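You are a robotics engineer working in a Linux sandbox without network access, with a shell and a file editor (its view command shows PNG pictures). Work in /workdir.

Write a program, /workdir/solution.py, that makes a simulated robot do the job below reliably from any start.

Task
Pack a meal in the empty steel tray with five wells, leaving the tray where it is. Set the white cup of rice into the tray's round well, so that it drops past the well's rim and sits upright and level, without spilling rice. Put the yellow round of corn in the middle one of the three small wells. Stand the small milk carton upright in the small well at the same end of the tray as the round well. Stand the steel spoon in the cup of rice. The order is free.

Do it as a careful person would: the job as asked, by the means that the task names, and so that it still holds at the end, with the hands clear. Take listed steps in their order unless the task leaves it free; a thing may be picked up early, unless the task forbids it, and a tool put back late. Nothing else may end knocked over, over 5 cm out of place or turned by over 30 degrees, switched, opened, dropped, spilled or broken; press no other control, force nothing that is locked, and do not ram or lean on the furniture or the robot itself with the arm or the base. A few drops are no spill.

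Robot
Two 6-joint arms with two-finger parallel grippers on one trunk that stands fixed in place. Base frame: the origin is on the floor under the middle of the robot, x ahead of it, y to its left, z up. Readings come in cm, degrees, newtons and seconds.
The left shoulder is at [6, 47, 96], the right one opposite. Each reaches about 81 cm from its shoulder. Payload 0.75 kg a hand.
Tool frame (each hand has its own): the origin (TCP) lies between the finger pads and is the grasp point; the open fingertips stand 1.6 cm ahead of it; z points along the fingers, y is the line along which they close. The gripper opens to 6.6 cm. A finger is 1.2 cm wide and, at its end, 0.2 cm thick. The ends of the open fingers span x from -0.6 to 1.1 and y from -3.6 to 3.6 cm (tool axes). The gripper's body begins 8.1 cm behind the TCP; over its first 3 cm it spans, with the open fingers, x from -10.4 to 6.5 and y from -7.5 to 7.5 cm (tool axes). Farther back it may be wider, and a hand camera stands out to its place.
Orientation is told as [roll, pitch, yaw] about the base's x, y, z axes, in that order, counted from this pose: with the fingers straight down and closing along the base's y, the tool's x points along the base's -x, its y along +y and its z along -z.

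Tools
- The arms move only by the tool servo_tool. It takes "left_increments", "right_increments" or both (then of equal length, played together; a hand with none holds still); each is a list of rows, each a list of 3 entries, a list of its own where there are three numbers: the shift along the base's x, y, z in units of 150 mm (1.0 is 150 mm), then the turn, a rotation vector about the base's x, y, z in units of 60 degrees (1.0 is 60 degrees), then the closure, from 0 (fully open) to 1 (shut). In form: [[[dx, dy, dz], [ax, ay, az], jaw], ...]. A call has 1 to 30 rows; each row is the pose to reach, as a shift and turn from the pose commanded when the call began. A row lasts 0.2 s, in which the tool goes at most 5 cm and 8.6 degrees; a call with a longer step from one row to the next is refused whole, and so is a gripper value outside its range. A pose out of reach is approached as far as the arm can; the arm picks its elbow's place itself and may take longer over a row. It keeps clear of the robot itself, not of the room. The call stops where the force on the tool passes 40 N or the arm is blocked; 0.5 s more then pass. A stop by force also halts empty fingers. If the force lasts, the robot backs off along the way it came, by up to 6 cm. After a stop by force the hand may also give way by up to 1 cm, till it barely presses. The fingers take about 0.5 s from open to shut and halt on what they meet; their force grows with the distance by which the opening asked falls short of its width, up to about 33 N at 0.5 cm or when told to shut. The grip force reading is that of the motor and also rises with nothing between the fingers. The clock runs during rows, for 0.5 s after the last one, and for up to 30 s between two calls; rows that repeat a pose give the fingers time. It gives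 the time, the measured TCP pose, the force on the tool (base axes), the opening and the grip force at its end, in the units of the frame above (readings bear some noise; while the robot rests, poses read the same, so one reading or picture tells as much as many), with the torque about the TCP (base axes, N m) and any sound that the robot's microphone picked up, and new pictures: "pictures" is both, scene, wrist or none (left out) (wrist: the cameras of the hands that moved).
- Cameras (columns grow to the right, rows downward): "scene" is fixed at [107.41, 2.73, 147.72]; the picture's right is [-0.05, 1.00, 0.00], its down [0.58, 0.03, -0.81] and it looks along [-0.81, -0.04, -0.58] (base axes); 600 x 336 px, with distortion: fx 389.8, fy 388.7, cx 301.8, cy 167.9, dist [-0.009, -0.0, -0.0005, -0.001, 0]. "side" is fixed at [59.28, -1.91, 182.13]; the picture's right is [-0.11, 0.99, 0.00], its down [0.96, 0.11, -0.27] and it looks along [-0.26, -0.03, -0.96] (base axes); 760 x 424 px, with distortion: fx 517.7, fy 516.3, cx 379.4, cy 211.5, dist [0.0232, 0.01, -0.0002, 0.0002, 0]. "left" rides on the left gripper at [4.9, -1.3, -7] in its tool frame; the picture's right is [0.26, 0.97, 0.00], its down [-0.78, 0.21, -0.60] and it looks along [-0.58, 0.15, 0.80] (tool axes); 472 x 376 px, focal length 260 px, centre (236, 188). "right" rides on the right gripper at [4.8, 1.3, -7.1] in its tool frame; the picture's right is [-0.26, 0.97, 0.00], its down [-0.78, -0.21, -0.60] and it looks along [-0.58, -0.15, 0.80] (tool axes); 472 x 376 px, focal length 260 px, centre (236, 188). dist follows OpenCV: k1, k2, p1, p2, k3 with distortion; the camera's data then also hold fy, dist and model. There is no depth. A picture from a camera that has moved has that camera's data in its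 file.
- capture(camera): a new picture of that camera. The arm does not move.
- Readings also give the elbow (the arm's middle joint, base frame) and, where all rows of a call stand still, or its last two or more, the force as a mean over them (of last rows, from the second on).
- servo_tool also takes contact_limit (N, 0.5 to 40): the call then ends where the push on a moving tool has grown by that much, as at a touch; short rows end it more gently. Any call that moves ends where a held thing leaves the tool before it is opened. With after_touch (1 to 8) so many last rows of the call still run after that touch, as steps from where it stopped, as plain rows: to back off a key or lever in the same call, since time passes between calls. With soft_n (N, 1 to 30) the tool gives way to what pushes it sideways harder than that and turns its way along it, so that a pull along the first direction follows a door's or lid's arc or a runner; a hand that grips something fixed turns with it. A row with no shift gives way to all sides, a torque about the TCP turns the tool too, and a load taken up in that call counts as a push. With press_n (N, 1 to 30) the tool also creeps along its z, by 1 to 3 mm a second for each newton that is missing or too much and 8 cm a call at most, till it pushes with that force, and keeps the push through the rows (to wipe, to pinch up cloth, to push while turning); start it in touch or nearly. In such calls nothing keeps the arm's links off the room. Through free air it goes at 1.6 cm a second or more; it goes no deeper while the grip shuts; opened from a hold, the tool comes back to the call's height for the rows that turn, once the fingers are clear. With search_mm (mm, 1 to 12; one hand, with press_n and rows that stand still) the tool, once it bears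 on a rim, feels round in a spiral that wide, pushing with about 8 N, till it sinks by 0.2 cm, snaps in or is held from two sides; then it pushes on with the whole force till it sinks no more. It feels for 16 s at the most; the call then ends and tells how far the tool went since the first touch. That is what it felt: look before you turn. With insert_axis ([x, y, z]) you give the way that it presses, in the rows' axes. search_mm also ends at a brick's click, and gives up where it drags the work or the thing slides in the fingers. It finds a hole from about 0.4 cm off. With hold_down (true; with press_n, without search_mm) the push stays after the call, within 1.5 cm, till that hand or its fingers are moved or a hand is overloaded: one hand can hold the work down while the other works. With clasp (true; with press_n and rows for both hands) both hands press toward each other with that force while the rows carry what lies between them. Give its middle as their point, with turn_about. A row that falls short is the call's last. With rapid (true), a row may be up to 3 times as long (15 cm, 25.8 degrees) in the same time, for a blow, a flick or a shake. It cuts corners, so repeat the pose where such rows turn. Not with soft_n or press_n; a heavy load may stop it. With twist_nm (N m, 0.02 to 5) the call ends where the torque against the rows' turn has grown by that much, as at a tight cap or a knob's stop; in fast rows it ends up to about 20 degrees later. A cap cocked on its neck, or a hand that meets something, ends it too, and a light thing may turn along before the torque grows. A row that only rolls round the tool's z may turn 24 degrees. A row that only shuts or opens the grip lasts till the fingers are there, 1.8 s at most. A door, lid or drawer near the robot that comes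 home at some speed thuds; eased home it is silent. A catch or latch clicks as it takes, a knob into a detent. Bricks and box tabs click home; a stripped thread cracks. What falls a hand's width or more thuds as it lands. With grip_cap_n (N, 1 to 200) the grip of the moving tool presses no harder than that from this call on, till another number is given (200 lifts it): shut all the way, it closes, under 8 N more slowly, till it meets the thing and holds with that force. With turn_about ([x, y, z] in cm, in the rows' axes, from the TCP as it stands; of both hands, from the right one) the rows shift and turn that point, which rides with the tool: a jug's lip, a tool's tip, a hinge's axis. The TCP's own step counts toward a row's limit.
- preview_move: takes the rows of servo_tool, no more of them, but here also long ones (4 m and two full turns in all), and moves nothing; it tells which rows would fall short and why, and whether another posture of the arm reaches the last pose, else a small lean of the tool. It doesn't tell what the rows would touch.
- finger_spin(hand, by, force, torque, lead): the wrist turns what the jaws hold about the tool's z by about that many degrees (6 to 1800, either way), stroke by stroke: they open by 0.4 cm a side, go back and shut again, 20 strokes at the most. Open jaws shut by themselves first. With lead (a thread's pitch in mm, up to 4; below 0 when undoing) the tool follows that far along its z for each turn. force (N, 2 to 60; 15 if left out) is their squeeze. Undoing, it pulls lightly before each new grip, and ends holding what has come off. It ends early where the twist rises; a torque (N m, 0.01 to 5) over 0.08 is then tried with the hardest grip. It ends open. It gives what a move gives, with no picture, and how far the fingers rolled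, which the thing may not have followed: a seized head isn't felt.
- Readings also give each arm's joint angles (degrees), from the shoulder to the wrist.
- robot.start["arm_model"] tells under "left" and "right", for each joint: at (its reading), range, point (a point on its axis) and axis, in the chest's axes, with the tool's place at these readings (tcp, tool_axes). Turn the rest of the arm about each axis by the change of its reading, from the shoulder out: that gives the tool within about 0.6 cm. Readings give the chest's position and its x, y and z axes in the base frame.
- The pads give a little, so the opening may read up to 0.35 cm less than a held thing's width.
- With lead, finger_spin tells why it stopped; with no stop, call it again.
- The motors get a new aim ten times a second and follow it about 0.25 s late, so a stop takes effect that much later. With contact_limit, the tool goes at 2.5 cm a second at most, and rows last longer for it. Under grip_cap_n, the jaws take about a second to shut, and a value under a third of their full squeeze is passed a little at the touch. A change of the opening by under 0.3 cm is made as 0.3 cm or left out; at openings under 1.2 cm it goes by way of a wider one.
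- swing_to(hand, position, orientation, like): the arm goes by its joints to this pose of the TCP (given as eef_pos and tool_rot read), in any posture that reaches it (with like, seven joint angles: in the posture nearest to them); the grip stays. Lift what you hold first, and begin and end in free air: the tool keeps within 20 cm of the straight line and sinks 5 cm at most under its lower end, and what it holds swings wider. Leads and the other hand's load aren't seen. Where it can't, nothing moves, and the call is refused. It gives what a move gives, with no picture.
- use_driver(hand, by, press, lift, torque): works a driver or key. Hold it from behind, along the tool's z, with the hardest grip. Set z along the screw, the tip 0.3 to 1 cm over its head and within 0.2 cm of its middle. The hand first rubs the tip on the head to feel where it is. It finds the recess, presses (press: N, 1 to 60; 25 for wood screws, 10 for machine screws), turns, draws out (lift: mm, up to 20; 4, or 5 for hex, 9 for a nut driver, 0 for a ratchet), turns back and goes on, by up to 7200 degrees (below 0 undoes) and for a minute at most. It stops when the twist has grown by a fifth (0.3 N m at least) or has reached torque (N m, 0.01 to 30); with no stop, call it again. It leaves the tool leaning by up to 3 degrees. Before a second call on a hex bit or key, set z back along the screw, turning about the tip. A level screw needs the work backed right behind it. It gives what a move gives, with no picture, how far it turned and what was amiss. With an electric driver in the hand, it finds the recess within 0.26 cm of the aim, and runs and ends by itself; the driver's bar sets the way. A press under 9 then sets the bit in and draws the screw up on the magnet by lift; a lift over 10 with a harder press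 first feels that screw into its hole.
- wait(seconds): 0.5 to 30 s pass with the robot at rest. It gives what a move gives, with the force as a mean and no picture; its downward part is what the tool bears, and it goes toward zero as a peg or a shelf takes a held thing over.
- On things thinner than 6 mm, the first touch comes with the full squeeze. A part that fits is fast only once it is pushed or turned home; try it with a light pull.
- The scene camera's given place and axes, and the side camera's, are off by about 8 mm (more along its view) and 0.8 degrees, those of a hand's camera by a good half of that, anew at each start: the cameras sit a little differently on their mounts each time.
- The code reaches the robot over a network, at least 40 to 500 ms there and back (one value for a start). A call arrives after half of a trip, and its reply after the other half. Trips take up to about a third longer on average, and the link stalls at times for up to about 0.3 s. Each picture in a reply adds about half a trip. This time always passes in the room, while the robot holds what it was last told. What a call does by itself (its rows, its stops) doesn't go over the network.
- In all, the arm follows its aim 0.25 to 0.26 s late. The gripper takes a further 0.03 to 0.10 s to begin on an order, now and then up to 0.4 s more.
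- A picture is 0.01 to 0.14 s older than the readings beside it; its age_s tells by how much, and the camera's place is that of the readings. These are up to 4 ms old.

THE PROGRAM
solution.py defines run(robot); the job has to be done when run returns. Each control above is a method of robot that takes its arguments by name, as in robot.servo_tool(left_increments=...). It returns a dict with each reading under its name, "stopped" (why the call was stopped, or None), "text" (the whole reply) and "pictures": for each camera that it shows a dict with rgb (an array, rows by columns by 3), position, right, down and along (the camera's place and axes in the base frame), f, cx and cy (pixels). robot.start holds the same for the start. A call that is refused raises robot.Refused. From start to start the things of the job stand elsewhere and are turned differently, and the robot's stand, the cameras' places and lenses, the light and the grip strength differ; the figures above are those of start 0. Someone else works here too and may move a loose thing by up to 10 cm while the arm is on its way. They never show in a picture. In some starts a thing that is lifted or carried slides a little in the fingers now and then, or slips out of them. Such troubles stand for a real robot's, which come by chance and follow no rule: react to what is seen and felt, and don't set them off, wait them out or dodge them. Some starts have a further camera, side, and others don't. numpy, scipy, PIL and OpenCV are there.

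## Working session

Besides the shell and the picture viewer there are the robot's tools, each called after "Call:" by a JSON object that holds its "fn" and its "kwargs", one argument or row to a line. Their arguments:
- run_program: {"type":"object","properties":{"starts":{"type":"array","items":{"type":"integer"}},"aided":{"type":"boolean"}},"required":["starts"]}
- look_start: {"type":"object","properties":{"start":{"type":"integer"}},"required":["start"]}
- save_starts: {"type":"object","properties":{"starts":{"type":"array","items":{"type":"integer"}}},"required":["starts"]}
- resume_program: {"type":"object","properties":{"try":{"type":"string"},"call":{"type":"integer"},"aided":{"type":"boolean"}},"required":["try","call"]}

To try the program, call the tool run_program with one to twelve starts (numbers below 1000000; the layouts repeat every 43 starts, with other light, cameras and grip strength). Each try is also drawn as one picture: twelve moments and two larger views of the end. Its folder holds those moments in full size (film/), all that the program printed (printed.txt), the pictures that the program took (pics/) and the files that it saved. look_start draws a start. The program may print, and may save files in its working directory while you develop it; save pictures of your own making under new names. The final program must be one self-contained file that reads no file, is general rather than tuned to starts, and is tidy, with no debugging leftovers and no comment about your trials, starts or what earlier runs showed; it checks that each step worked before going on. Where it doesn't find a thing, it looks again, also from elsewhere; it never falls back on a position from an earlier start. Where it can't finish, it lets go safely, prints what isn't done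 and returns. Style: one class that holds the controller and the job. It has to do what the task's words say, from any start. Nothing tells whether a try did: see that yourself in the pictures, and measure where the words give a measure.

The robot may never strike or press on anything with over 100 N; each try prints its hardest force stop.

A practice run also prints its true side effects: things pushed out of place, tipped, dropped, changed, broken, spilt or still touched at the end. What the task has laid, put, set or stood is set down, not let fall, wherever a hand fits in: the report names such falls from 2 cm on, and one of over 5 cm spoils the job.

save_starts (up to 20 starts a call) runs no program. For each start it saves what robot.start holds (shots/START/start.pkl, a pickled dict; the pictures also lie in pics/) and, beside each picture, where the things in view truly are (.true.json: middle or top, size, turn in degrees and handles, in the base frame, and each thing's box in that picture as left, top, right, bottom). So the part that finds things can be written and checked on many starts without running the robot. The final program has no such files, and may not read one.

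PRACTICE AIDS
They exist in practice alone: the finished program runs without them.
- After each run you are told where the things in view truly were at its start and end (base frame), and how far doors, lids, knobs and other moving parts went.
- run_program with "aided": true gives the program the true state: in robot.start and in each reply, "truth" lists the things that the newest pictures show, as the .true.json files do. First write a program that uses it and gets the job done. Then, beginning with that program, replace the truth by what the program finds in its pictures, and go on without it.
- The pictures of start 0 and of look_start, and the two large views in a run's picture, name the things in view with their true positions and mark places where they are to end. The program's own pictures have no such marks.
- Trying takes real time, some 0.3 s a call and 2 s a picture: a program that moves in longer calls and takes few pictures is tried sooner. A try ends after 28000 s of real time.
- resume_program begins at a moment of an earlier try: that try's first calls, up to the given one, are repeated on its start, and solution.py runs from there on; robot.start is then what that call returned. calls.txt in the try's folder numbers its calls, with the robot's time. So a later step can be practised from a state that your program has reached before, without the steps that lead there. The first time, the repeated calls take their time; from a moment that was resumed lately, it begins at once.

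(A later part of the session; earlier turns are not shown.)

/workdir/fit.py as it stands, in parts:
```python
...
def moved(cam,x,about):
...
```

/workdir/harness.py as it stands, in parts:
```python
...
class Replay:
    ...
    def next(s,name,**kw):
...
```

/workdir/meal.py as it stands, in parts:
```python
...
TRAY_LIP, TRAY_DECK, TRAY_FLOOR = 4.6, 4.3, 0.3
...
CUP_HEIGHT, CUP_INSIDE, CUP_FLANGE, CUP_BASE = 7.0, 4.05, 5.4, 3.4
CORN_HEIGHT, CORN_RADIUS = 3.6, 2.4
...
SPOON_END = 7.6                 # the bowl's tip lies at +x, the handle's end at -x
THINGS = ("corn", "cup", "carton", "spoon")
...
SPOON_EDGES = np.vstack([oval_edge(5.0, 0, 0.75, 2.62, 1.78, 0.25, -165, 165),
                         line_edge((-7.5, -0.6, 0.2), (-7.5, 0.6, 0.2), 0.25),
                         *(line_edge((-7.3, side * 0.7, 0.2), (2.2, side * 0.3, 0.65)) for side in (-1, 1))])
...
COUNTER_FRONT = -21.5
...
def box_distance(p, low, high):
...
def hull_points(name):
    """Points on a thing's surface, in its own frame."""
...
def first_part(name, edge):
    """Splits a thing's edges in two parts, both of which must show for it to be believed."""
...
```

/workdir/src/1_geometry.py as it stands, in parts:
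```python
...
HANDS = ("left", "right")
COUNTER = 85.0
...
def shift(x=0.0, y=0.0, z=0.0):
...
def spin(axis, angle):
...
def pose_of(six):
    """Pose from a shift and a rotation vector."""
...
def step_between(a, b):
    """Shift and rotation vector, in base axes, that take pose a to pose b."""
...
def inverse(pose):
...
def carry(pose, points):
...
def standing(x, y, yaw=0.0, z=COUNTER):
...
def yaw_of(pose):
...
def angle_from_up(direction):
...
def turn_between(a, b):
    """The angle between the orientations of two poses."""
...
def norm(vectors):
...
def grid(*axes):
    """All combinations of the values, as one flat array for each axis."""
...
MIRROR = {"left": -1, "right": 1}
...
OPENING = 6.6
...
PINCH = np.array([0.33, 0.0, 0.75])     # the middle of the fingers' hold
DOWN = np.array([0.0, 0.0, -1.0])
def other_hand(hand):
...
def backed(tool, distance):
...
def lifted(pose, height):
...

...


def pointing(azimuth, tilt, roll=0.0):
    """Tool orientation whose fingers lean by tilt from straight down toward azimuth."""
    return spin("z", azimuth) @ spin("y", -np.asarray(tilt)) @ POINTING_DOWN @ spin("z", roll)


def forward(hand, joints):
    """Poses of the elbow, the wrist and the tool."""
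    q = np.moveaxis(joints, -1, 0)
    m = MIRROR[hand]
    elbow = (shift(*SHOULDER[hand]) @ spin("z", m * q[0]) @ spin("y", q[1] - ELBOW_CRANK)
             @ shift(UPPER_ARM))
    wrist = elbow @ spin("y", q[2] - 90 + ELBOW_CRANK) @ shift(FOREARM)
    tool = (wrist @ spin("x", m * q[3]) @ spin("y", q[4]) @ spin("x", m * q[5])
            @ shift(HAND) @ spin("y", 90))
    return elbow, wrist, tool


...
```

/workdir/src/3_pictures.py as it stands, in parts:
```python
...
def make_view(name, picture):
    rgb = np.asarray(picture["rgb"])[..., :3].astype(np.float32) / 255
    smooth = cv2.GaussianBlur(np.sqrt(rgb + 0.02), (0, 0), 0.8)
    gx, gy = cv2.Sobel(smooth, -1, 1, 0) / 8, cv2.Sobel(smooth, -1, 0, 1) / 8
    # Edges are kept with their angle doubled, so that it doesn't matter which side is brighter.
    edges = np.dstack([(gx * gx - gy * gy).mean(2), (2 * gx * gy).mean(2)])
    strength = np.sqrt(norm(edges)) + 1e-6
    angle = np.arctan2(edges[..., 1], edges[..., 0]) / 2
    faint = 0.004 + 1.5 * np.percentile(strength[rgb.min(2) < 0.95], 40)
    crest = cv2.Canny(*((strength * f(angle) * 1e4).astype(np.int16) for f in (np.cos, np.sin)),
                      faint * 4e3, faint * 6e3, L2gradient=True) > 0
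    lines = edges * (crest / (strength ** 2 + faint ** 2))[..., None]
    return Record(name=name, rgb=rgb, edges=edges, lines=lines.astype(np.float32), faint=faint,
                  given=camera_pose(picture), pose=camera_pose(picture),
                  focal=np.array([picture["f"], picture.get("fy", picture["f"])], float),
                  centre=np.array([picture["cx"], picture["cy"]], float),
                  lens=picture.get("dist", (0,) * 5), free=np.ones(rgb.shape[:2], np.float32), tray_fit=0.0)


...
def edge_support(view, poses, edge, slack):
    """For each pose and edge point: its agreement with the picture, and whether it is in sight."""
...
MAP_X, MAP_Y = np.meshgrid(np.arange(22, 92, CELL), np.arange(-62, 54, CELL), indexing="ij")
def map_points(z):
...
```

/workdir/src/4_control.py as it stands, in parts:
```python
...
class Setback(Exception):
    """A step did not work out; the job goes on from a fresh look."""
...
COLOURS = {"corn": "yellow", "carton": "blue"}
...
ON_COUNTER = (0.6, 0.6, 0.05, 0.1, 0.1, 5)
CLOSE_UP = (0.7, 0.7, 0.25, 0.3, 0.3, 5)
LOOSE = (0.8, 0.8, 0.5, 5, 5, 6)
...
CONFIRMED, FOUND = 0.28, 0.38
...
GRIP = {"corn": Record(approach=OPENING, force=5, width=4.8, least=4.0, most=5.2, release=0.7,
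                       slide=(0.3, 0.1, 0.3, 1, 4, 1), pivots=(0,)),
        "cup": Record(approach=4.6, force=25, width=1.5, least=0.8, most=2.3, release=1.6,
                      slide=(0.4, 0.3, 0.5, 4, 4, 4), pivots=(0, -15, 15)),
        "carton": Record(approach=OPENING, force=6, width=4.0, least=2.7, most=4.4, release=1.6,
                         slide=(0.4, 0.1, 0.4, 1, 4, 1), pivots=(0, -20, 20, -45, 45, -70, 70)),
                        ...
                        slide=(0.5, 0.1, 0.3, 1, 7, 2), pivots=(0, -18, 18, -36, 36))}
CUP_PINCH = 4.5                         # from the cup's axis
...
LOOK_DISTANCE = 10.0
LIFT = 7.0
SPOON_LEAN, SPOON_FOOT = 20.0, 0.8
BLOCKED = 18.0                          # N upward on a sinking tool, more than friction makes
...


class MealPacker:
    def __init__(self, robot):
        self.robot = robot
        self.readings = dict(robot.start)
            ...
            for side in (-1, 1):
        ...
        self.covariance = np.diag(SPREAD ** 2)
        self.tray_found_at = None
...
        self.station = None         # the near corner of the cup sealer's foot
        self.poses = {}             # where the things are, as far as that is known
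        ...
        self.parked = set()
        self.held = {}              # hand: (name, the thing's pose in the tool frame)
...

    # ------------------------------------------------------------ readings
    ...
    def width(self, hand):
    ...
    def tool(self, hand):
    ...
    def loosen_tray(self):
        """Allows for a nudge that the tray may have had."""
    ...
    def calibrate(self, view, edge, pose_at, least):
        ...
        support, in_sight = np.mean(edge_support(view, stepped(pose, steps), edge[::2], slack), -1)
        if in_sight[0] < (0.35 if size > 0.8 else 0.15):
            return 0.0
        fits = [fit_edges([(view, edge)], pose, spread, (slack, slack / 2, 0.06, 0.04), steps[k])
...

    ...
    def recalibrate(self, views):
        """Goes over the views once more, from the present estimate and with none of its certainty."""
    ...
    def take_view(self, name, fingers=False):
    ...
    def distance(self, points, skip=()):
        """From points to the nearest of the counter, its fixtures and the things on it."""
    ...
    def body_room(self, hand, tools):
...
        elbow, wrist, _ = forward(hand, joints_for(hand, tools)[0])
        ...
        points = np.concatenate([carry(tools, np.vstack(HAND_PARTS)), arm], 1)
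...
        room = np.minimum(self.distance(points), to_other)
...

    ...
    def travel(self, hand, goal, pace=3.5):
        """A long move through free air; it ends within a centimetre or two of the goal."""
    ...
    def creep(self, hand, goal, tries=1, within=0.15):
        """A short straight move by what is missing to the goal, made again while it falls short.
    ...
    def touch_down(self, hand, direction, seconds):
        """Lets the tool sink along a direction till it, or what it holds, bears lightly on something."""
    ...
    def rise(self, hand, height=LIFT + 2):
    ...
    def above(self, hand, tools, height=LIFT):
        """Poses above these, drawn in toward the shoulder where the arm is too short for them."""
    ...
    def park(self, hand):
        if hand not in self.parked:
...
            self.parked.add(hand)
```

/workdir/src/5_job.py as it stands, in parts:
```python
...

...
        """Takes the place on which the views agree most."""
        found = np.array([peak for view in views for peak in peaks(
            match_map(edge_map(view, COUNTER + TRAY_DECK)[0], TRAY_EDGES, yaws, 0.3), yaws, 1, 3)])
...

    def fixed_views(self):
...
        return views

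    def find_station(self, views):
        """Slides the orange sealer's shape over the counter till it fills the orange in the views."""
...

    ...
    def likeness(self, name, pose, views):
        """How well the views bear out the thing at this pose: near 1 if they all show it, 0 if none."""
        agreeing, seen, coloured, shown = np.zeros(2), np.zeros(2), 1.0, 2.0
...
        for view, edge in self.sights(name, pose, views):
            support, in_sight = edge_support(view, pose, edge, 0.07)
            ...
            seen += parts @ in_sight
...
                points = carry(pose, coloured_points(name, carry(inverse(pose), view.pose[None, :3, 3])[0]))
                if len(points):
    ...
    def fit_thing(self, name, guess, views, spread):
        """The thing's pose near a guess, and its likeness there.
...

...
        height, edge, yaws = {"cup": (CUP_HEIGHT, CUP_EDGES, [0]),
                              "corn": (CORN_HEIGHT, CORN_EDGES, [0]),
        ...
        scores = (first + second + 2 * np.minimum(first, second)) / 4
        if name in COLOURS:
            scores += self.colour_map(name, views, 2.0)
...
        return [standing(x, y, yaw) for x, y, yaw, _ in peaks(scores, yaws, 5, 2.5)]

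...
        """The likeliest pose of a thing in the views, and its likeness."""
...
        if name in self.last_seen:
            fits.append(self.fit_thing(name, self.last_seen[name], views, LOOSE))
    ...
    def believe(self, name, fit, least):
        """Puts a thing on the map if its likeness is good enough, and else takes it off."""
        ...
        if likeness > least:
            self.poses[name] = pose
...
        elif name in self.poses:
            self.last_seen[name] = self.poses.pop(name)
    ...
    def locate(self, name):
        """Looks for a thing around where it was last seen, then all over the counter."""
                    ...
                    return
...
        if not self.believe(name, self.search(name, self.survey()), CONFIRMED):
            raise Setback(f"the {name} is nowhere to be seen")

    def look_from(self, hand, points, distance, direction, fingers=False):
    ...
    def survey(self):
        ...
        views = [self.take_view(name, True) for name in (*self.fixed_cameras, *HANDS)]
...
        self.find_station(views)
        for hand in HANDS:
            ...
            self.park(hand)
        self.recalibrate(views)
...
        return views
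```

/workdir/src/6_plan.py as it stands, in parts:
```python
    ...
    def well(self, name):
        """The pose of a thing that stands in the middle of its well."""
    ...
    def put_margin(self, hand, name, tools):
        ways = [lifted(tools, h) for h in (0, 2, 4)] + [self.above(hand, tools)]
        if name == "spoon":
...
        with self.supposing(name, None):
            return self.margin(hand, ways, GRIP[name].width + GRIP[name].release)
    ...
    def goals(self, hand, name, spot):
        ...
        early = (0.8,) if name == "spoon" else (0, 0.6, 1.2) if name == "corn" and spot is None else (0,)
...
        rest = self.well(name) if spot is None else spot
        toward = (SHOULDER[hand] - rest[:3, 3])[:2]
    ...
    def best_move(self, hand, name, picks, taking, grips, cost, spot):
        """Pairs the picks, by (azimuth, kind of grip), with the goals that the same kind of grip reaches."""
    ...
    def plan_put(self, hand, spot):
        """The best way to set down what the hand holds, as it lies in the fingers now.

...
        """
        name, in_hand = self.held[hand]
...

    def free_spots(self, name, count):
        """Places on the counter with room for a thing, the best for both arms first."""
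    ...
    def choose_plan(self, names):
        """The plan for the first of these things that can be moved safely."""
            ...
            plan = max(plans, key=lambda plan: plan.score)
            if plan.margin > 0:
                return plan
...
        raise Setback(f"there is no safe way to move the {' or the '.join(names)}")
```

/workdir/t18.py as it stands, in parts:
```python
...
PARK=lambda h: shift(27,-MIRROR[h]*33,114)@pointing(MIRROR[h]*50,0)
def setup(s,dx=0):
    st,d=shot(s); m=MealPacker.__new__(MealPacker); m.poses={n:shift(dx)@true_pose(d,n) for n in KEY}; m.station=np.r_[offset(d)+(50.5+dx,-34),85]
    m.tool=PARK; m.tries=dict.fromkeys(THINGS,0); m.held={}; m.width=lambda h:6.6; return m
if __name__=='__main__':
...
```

```bash
cd /workdir && cp -r src /tmp/src_014 && python - <<'E'
import re
def sub(f,a,b,n=1):
    s=open(f).read(); assert s.count(a)>=1,(f,a); assert n!=1 or s.count(a)==1,(f,a,s.count(a)); open(f,'w').write(s.replace(a,b))
f='src/4_control.py'
sub(f,'''CUP_PINCH = 4.5                         # from the cup's axis
''','''CUP_PINCH = 4.5                         # from the cup's axis
PARKED = {hand: shift(27, -33 * MIRROR[hand], 114) @ pointing(50 * MIRROR[hand], 0) for hand in HANDS}
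''')
sub(f,'''BLOCKED = 18.0                          # N upward on a sinking tool, more than friction makes
''','''BLOCKED = 18.0                          # N upward on a sinking tool, more than friction makes
MOST_TRIES = 7                          # for each thing
''')
sub(f,'''        self.tray_found_at = None
        self.station''','''        self.tray_found_at = None
        self.usual_tray_fit = 0.0   # in the fixed cameras
        self.station''')
sub(f,'''        self.held = {}              # hand: (name, the thing's pose in the tool frame)
''','''        self.held = {}              # hand: (name, the thing's pose in the tool frame)
        self.unchecked = None       # (hand, name) from letting go till the result is seen
        self.tries = dict.fromkeys(THINGS, 0)
''')
sub(f,'''focal=np.array''' if False else '''    def fixed_views(self):
        return [self.take_view(name) for name in self.fixed_cameras]

''','')
sub(f,'''        if in_sight[0] < (0.35 if size > 0.8 else 0.15):
            return None''','''        if in_sight[0] < (0.35 if size > 0.8 else 0.15):
            return 0.0''')
sub(f,'''        """Room around the gripper's body and the forearm, the other hand counted in."""''','''        """Room around the gripper's body and the forearm, with the other hand parked."""''')
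sub(f,'''        other = self.tool(other_hand(hand))
        to_other = box_distance(carry(inverse(other), points), (-12, -9, -26), (8, 9, 3))''','''        to_other = box_distance(carry(inverse(PARKED[other_hand(hand)]), points), (-12, -9, -26), (8, 9, 3))''')
sub(f,'''            m = MIRROR[hand]
            self.travel(hand, shift(27, -m * 33, 114) @ pointing(m * 50, 0))
''','''            self.travel(hand, PARKED[hand])
''')
sub('src/3_pictures.py','tray_fit=None','tray_fit=0.0')

f='src/5_job.py'
sub(f,'''    def find_tray(self, views):
        """Takes the place on which the views agree most."""
        yaws = np.arange(0, 360, 5)
''','''    def find_tray(self, views, yaws):
        """Takes the place on which the views agree most."""
''')
sub(f,'''    def find_station(self, views):''','''    def fixed_views(self):
        """New views of the fixed cameras. If the tray has left its place in them, it is found anew."""
        state, covariance, tray = self.state.copy(), self.covariance.copy(), self.poses["tray"]
        packed = [name for name in THINGS if self.in_place(name)]
        views = [self.take_view(name) for name in self.fixed_cameras]
        if np.mean([view.tray_fit for view in views]) < 0.8 * self.usual_tray_fit:
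            self.state, self.covariance = state, covariance
            self.find_tray(views, yaw_of(tray) + np.arange(-40, 41, 5))
            self.log("tray anew", "tray", self.poses["tray"], step_between(tray, self.poses["tray"]))
            for name in packed:
                self.poses[name] = self.poses["tray"] @ inverse(tray) @ self.poses[name]
        return views

    def find_station(self, views):''')
sub(f,'''        self.find_tray(views)
''','''        self.find_tray(views, np.arange(0, 360, 5))
''')
sub(f,'''        self.recalibrate(views)
        return views
''','''        self.recalibrate(views)
        self.usual_tray_fit = np.mean([view.tray_fit for view in views if view.name not in HANDS])
        return views
''')
sub(f,'''        agreeing, seen, coloured, shown = np.zeros(2), np.zeros(2), 1.0, 2.0
''','''        agreeing, seen, coloured, shown = np.zeros(2), np.zeros(2), 1.0, 2.0
        # In a well, the carton's blue foot is in the dark.
        sunk = name == "carton" and norm(pose[:3, 3] - self.well(name)[:3, 3]) < 3
''')
sub(f,'''            if name in COLOURS:
                points = carry(pose, coloured''','''            if name in COLOURS and not sunk:
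                points = carry(pose, coloured''')
sub(f,'''    def guesses(self, name, views):
        """Likely poses of a thing that stands as it should, anywhere on the counter."""
''','''    def guesses(self, name, views, within):
        """Likely poses of a thing that stands as it should, in the cells of the map that within marks."""
''')
sub(f,'''        cells = map_points(COUNTER + 1)
        skip = THINGS if name == "spoon" else (*THINGS, "tray")
        scores[:, (self.distance(cells, skip) < 0.5) | (MAP_X < self.station[0] + COUNTER_FRONT - 1)] = -1
''','''        skip = (*THINGS, "tray") if name in self.last_seen and name != "spoon" else THINGS
        free = (self.distance(map_points(COUNTER + 1), skip) > 0.5) & (MAP_X > self.station[0] + COUNTER_FRONT - 1)
        scores[:, ~(free & within)] = -1
''')
sub(f,'''    def search(self, name, views):
        """The likeliest pose of a thing in the views, and its likeness."""
        fits = [self.fit_thing(name, guess, views, ON_COUNTER) for guess in self.guesses(name, views)]
''','''    def search(self, name, views, within=True):
        """The likeliest pose of a thing in the views, and its likeness."""
        fits = [self.fit_thing(name, guess, views, ON_COUNTER) for guess in self.guesses(name, views, within)]
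''')
sub(f,'''            self.poses[name] = pose
        elif name in self.poses:''','''            self.poses[name] = pose
            self.last_seen.pop(name, None)
        elif name in self.poses:''')

f='src/6_plan.py'
sub(f,'''        ways = [lifted(tools, h) for h in (0, 2, 4)] + [self.above(hand, tools)]
        with''','''        ways = [lifted(tools, h) for h in (0, 2, 4)] + [self.above(hand, tools)]
        if name == "spoon":
            ways += [lifted(tools, -1), backed(tools, 3), withdrawn(tools)]
        with''')
sub(f,'''        azimuth, early, nearer = grid(np.arange(0, 360, 15), early, (0, 0.8) if name != "cup" and spot is None else (0,))
''','''        nearer = (0,) if spot is not None else (0, 0.4) if name == "cup" else (0, 0.8)
        azimuth, early, nearer = grid(np.arange(0, 360, 15), early, nearer)
''')
sub(f,'''        """The best way to set down what the hand holds, as it lies in the fingers now."""
        name, in_hand = self.held[hand]
        return self.best_move(hand, name, self.tool(hand)[None, None], np.ones((1, 1)), inverse(in_hand)[None], 0, spot)
''','''        """The best way to set down what the hand holds, as it lies in the fingers now.

        A thing that stands on a base may come down a little tilted: it rights itself when let go.
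        """
        name, in_hand = self.held[hand]
        grip = inverse(in_hand)
        tilt, twist = grid((0,) if name == "spoon" else (0, -2, 2, -5, 5, -8, 8), (0, -5, 5))
        grips = spin("z", twist) @ pose_of(np.outer(tilt, (0, 0, 0, *grip[:3, 1]))) @ grip
        picks = np.broadcast_to(self.tool(hand), (1, *grips.shape))
        return self.best_move(hand, name, picks, np.ones((1, len(grips))), grips,
                              0.012 * tilt ** 2 + 0.002 * abs(twist), spot)
''')
sub('src/1_geometry.py','''def pointing(azimuth''','''def withdrawn(tool):
    return lifted(backed(tool, 6), 3)


def pointing(azimuth''')
E
cat > src/7_act.py <<'E'

    # ------------------------------------------------------------ picking

    def adjust(self, plan):
        """Looks at the thing that is to be picked, and moves the planned grip along with it."""
        name, before = plan.name, self.poses[plan.name]
        views = [self.take_view(plan.hand)]
        pose, likeness = self.fit_thing(name, before, views, CLOSE_UP)
        rival, rival_likeness = self.search(name, views, np.hypot(MAP_X - before[0, 3], MAP_Y - before[1, 3]) < 11)
        self.log("rival", name, rival, rival_likeness)
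        if rival_likeness > likeness + 0.03 * self.tries[name] and norm(rival[:3, 3] - pose[:3, 3]) > 0.8:
            likeness = 0.0
        if not self.believe(name, (pose, likeness), CONFIRMED):
            raise Setback(f"the {name} is no longer where it was")
        plan.pick = pose @ inverse(before) @ plan.pick

    def sink(self, hand, goal, tries, within):
        if not self.creep(hand, goal, tries, within):
            raise Setback(f"the {hand} hand came down on something")

    def pick(self, plan):
        hand, name, grip = plan.hand, plan.name, GRIP[plan.name]
        self.park(other_hand(hand))
        self.travel(hand, backed(plan.pick, LOOK_DISTANCE))
        self.adjust(plan)
        self.grip(hand, min(grip.approach + 1.5, OPENING))
        self.sink(hand, backed(plan.pick, 4), 2, 0.4)
        self.adjust(plan)
        self.grip(hand, grip.approach)
        self.sink(hand, backed(plan.pick, 2), 2, 0.25)
        if name == "spoon":
            self.creep(hand, lifted(plan.pick, 0.7), 3, 0.2)
            self.touch_down(hand, DOWN, 4.5)
        else:
            self.sink(hand, plan.pick, 3, 0.15)
        self.log("at grip", name, step_between(plan.pick, self.tool(hand)))
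        self.grip(hand, 0, grip.force)
        self.log("shut", name, self.width(hand), self.readings[f"{hand}_grasp_force"])
        self.held[hand] = name, inverse(self.tool(hand)) @ self.poses.pop(name)
        self.check_grip(hand)
        self.rise(hand)
        self.look_at_load(hand, [self.take_view(hand)])

    def holds(self, hand):
        return hand in self.held and GRIP[self.held[hand][0]].least < self.width(hand) < GRIP[self.held[hand][0]].most

    def check_grip(self, hand):
        if not self.holds(hand):
            raise Setback(f"the {self.held[hand][0]} is not in the {hand} hand")

    def look_at_load(self, hand, views):
        """Sees how the held thing has slid or pivoted in the fingers."""
        self.check_grip(hand)
        name, in_hand = self.held[hand]
        pinch = self.tool(hand) @ shift(*PINCH)
        best = CONFIRMED
        for pivot in GRIP[name].pivots:
            rest = spin("y", pivot) @ shift(*-PINCH) @ in_hand
            spread = 100 * step_between(pinch @ rest, pinch @ pose_of(np.diag(GRIP[name].slide) / 100) @ rest)
            pose, likeness = self.fit_thing(name, pinch @ rest, views, spread)
            if likeness - 0.08 * (pivot != 0) > best:
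                best, self.held[hand] = likeness - 0.08 * (pivot != 0), (name, inverse(self.tool(hand)) @ pose)
            if best > 0.5:
                break
        self.log("load", name, self.tool(hand) @ self.held[hand][1], best, step_between(in_hand, self.held[hand][1]), self.width(hand))

    # ------------------------------------------------------------ putting

    def hover(self, hand, spot):
        """Brings the load over its goal, and returns the plan that fits what is seen from there."""
        plan = self.plan_put(hand, spot)
        for _ in range(3):
            if plan.margin <= 0:
                break
            self.travel(hand, self.above(hand, plan.put, LIFT + 2 * (plan.name == "spoon")), 2.0)
            self.look_at_load(hand, self.fixed_views() + [self.take_view(hand)])
            earlier, plan = plan, self.plan_put(hand, spot)
            self.log("put plan", plan.name, plan)
            if plan.margin > 0 and norm(plan.put[:3, 3] - earlier.put[:3, 3]) < 3 and turn_between(plan.put, earlier.put) < 25:
                return plan
        raise Setback(f"the {plan.name} can't be set down as it is held")

    def put(self, hand, spot):
        plan = self.hover(hand, spot)
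        name, in_hand = self.held[hand]
        lowest = 0.5 * (plan.early == 0)
        for height, tries in ((5, 3), (2.5, 2), (lowest, 3)):
            if not self.creep(hand, lifted(plan.put, height), tries, 0.25):
                break
        self.check_grip(hand)
        if plan.early == 0 and name == "spoon":
            self.touch_down(hand, (plan.put @ in_hand)[:3, 0], 2)
        elif plan.early == 0:
            self.touch_down(hand, DOWN, 3)
        self.log("at put", name, step_between(plan.put, self.tool(hand)), self.readings[f"{hand}_force"][2])
        if self.tool(hand)[2, 3] - plan.put[2, 3] + plan.early > 2.2:
            raise Setback(f"the {name} doesn't go down into its place")
        self.let_go(hand, spot)

    def let_go(self, hand, spot):
        """Opens the fingers, no wider than need be till they are clear, and takes the hand away."""
        name, in_hand = self.held.pop(hand)
        pose = self.tool(hand) @ in_hand
        in_cup = name == "spoon" and spot is None
        self.poses[name] = pose if in_cup else standing(*pose[:2, 3], yaw_of(pose), COUNTER + TRAY_FLOOR * (spot is None))
        self.unchecked = hand, name
        self.grip(hand, self.width(hand) + GRIP[name].release)
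        self.loosen_tray()
        if in_cup:
            self.creep(hand, withdrawn(self.tool(hand)))
        else:
            self.rise(hand)
        self.grip(hand, OPENING)

    # ------------------------------------------------------------ checking

    def in_place(self, name):
        """Whether the thing was last seen as the job wants it."""
        if name not in self.poses:
            return False
        pose = self.poses[name]
        if name == "spoon":
            if not self.in_place("cup"):
                return False
            tip = carry(pose, np.array([(SPOON_END, 0, 0.6)]))[0] - self.poses["cup"][:3, 3]
            return norm(tip[:2]) < CUP_INSIDE and tip[2] < 3.5 and angle_from_up(-pose[:3, 0]) < 55
        if name == "corn":
            middle = carry(inverse(self.well(name)) @ pose, np.array([(0, 0, CORN_HEIGHT / 2)]))[0]
            return abs(middle[:2]).max() < 2.5 and middle[2] < 3.6
        foot = (inverse(self.well(name)) @ pose)[:3, 3]
        return abs(foot[:2]).max() < 2.8 and foot[2] < 1.2 and angle_from_up(pose[:3, 2]) < 9

    def fit_standing_spoon(self, views):
        """Tries the poses of a spoon that leans on the cup's rim, and fits the likeliest."""
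        azimuth, lean, roll, depth = grid(np.arange(0, 360, 5), np.arange(12, 52, 4), (0, 60, 120), (0.8, 1.6))
        foot = CUP_INSIDE - (CUP_HEIGHT - depth) * np.tan(np.radians(lean))
        poses = (shift(*self.poses["cup"][:3, 3]) @ spin("z", azimuth) @ shift(foot, 0, depth)
                 @ spin("y", 90 + lean) @ spin("x", roll) @ shift(-SPOON_END, 0, -0.5))
        handle = SPOON_EDGES[~first_part("spoon", SPOON_EDGES)]
        support = sum(edge_support(view, poses, handle, 0.2)[0].sum(1) for view in views)
        fits = [self.fit_thing("spoon", poses[k], views, (0.3, 0.3, 0.4, 3, 3, 5)) for k in np.argsort(-support)[:5]]
        return max(fits, key=lambda fit: fit[1])

    def fit_settled(self, name, views):
        """Fits a thing as it should have come to rest, or tilted if that is much likelier."""
        if name == "spoon" and self.in_place(name):
            return self.fit_standing_spoon(views)
        level, tilted = (self.fit_thing(name, self.poses[name], views, spread) for spread in (CLOSE_UP, LOOSE))
        return tilted if tilted[1] > level[1] + 0.08 else level

    def inspect(self, hand, name):
        """Looks at what was just set down, and at whatever else should be in its place by now."""
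        names = [each for each in THINGS if each == name or self.in_place(each)]
        points = np.vstack([carry(self.poses[each], hull_points(each)) for each in names])
        views = self.look_from(hand, points, 26, DOWN) + self.fixed_views()
        for each in names:
            self.believe(each, self.fit_settled(each, views), CONFIRMED)
        self.unchecked = None

    # ------------------------------------------------------------ the job

    def log(self, *what):
        pass

    def recover(self):
        """After a setback: clears the hands of what is around them, and notes what may have moved."""
        for hand in HANDS:
            if hand in self.held and not self.holds(hand):
                name, in_hand = self.held.pop(hand)
                self.last_seen[name] = self.tool(hand) @ in_hand
                self.grip(hand, min(self.width(hand) + 1.6, GRIP[name].approach))
            if hand not in self.parked:
                self.rise(hand, float(np.clip(COUNTER + 18 - self.tool(hand)[2, 3], 1, LIFT + 2)))
                if hand not in self.held:
                    self.grip(hand, OPENING)
        self.loosen_tray()

    def unload(self, hand):
        """Sets down what a setback left in the hand: by turns in its place and on the counter."""
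        name = self.held[hand][0]
        self.tries[name] += 1
        spots = [None] if self.tries[name] % 2 == 0 and self.tries[name] < MOST_TRIES else []
        spots += self.free_spots(name, 8)
        self.put(hand, next((spot for spot in spots if self.plan_put(hand, spot).margin > 0), spots[-1]))

    def step(self):
        """Takes the job one move further. Tells whether there was anything left to do."""
        todo = [name for name in THINGS if not self.in_place(name) and self.tries[name] < MOST_TRIES]
        lost = [name for name in todo if name not in self.poses]
        if todo == ["spoon"] and not self.in_place("cup"):
            todo = []
        if self.held:
            self.unload(*self.held)
        elif self.unchecked:
            self.inspect(*self.unchecked)
        elif lost:
            self.locate(lost[0])
        elif todo:
            plan = self.choose_plan([name for name in todo if name != "spoon"] or todo)
            self.log("plan", plan.name, plan)
            self.tries[plan.name] += 1
            self.pick(plan)
            self.put(plan.hand, plan.spot)
        else:
            return False
        return True

    def pack(self):
        views = self.survey()
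        for name in THINGS:
            self.believe(name, self.search(name, views), FOUND)
        for _ in range(40):
            try:
                if not self.step():
                    break
            except Setback as setback:
                print(f"Setback: {setback}.")
                self.recover()
        for hand in HANDS:
            self.park(hand)
        missing = [name for name in THINGS if not self.in_place(name)]
        print(f"Not done: the {', the '.join(missing)}." if missing else "The meal is packed.")


def run(robot):
    MealPacker(robot).pack()
E
python - <<'E'
def sub(f,a,b,n=1):
    s=open(f).read(); assert s.count(a)==1,(f,a,s.count(a)); open(f,'w').write(s.replace(a,b))
sub('/workdir/src/5_job.py','''        if not self.believe(name, self.search(name, self.survey()), CONFIRMED):
''','''        self.tries[name] += 3
        if not self.believe(name, self.search(name, self.survey()), CONFIRMED):
''')
sub('/workdir/src/6_plan.py','''            if plan.margin > 0:
                return plan
''','''            if plan.margin > 0:
                return plan
            self.tries[name] += 2
''')
sub('/workdir/t18.py',"m.tool=PARK;","m.tool=PARK; m.tries=dict.fromkeys(THINGS,0);")
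E
sh build.sh; (python t18.py 0.8 $(seq 0 16) > /tmp/a 2>&1 & python t18.py 0.8 $(seq 17 32) > /tmp/b 2>&1; wait; cat /tmp/a /tmp/b)
```

```text
 3 corn l m0.41 t50 e1.2 r2.9|cup*r m1.00 t 0 e0.0 r3.0|cup l m1.00 t35 e0.0 r2.9|cart l m1.00 t45 e0.0 r2.9|spoo l m1.00 t70 e0.0 r2.9 12
 5 corn*l m1.00 t35 e0.0 r2.8|corn r m1.00 t45 e1.2 r2.9|cup r m1.00 t 0 e0.0 r2.8|cart r m1.00 t40 e0.0 r2.9|spoo r m1.00 t55 e0.0 r2.9 5
 6 corn l m0.94 t35 e1.2 r3.0|cup r m0.60 t40 e0.0 r2.9|cart l m1.00 t45 e0.0 r2.9|spoo r m1.00 t80 e0.0 r2.8 2
10 corn*l m0.94 t15 e0.0 r2.8|corn r m1.00 t15 e0.6 r3.0|cup r m0.32 t45 e0.0 r2.9|cart r m1.00 t45 e0.0 r2.9|spoo r m0.39 t95 e0.0 r2.9 17
13 corn l m0.77 t45 e1.2 r3.0|cup r m1.00 t15 e0.0 r2.9|cart l m1.00 t25 e0.0 r2.9|spoo r m1.00 t55 e0.0 r2.9 11
15 corn*l m0.95 t35 e0.0 r3.0|corn r m0.95 t40 e1.2 r3.0|cup r m1.00 t15 e0.0 r2.9|cart r m1.00 t25 e0.0 r2.9|spoo r m1.00 t70 e0.0 r2.8 4
17 corn*l m1.00 t 0 e0.0 r2.8|corn r m1.00 t15 e0.6 r3.0|cup r m1.00 t35 e0.0 r2.9|cart r m1.00 t35 e0.0 r2.9|spoo r m1.00 t80 e0.0 r2.8 11
18 corn*l m0.94 t 0 e0.0 r2.8|corn r m0.94 t40 e1.2 r3.0|cup r m1.00 t 0 e0.0 r2.8|cart l m1.00 t35 e0.0 r2.9|spoo r m1.00 t55 e0.0 r2.9 4
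19 corn l m0.94 t45 e1.2 r3.0|cup l m0.74 t40 e0.0 r2.9|cart l m1.00 t35 e0.0 r2.9|spoo r m1.00 t80 e0.0 r2.9 4
20 corn l m1.00 t40 e1.2 r3.0|cup*r m0.32 t 0 e0.0 r3.0|cup l m0.32 t45 e0.0 r2.9|cart*l m1.00 t40 e0.0 r2.9|cart r m1.00 t50 e0.0 r2.9|spoo r m1.00 t80 e0.0 r2.9 19
22 corn*l m1.00 t35 e0.0 r2.8|corn r m1.00 t40 e1.2 r3.0|cup r m1.00 t25 e0.0 r2.9|cart r m0.82 t50 e0.0 r2.9|spoo r m1.00 t55 e0.0 r2.9 5
25 corn*l m1.00 t15 e0.0 r3.0|corn r m1.00 t40 e1.2 r3.0|cup r m1.00 t 0 e0.0 r2.9|cart r m1.00 t25 e0.0 r2.9|spoo r m1.00 t55 e0.0 r2.9 6
26 corn l m0.74 t45 e1.2 r3.0|cup r m1.00 t15 e0.0 r2.9|cart l m1.00 t40 e0.0 r2.9|spoo r m1.00 t55 e0.0 r2.9 11
29 corn l m1.00 t40 e1.2 r3.0|cup*r m1.00 t25 e0.0 r3.0|cup l m1.00 t 0 e0.0 r2.9|cart l m1.00 t35 e0.0 r2.9|spoo l m1.00 t55 e0.0 r2.9 7
30 corn l m1.00 t25 e0.6 r2.9|cup*r m1.00 t 0 e0.0 r3.0|cup l m1.00 t35 e0.0 r2.8|cart l m1.00 t50 e0.0 r2.9|spoo l m1.00 t55 e0.0 r2.9 4
```

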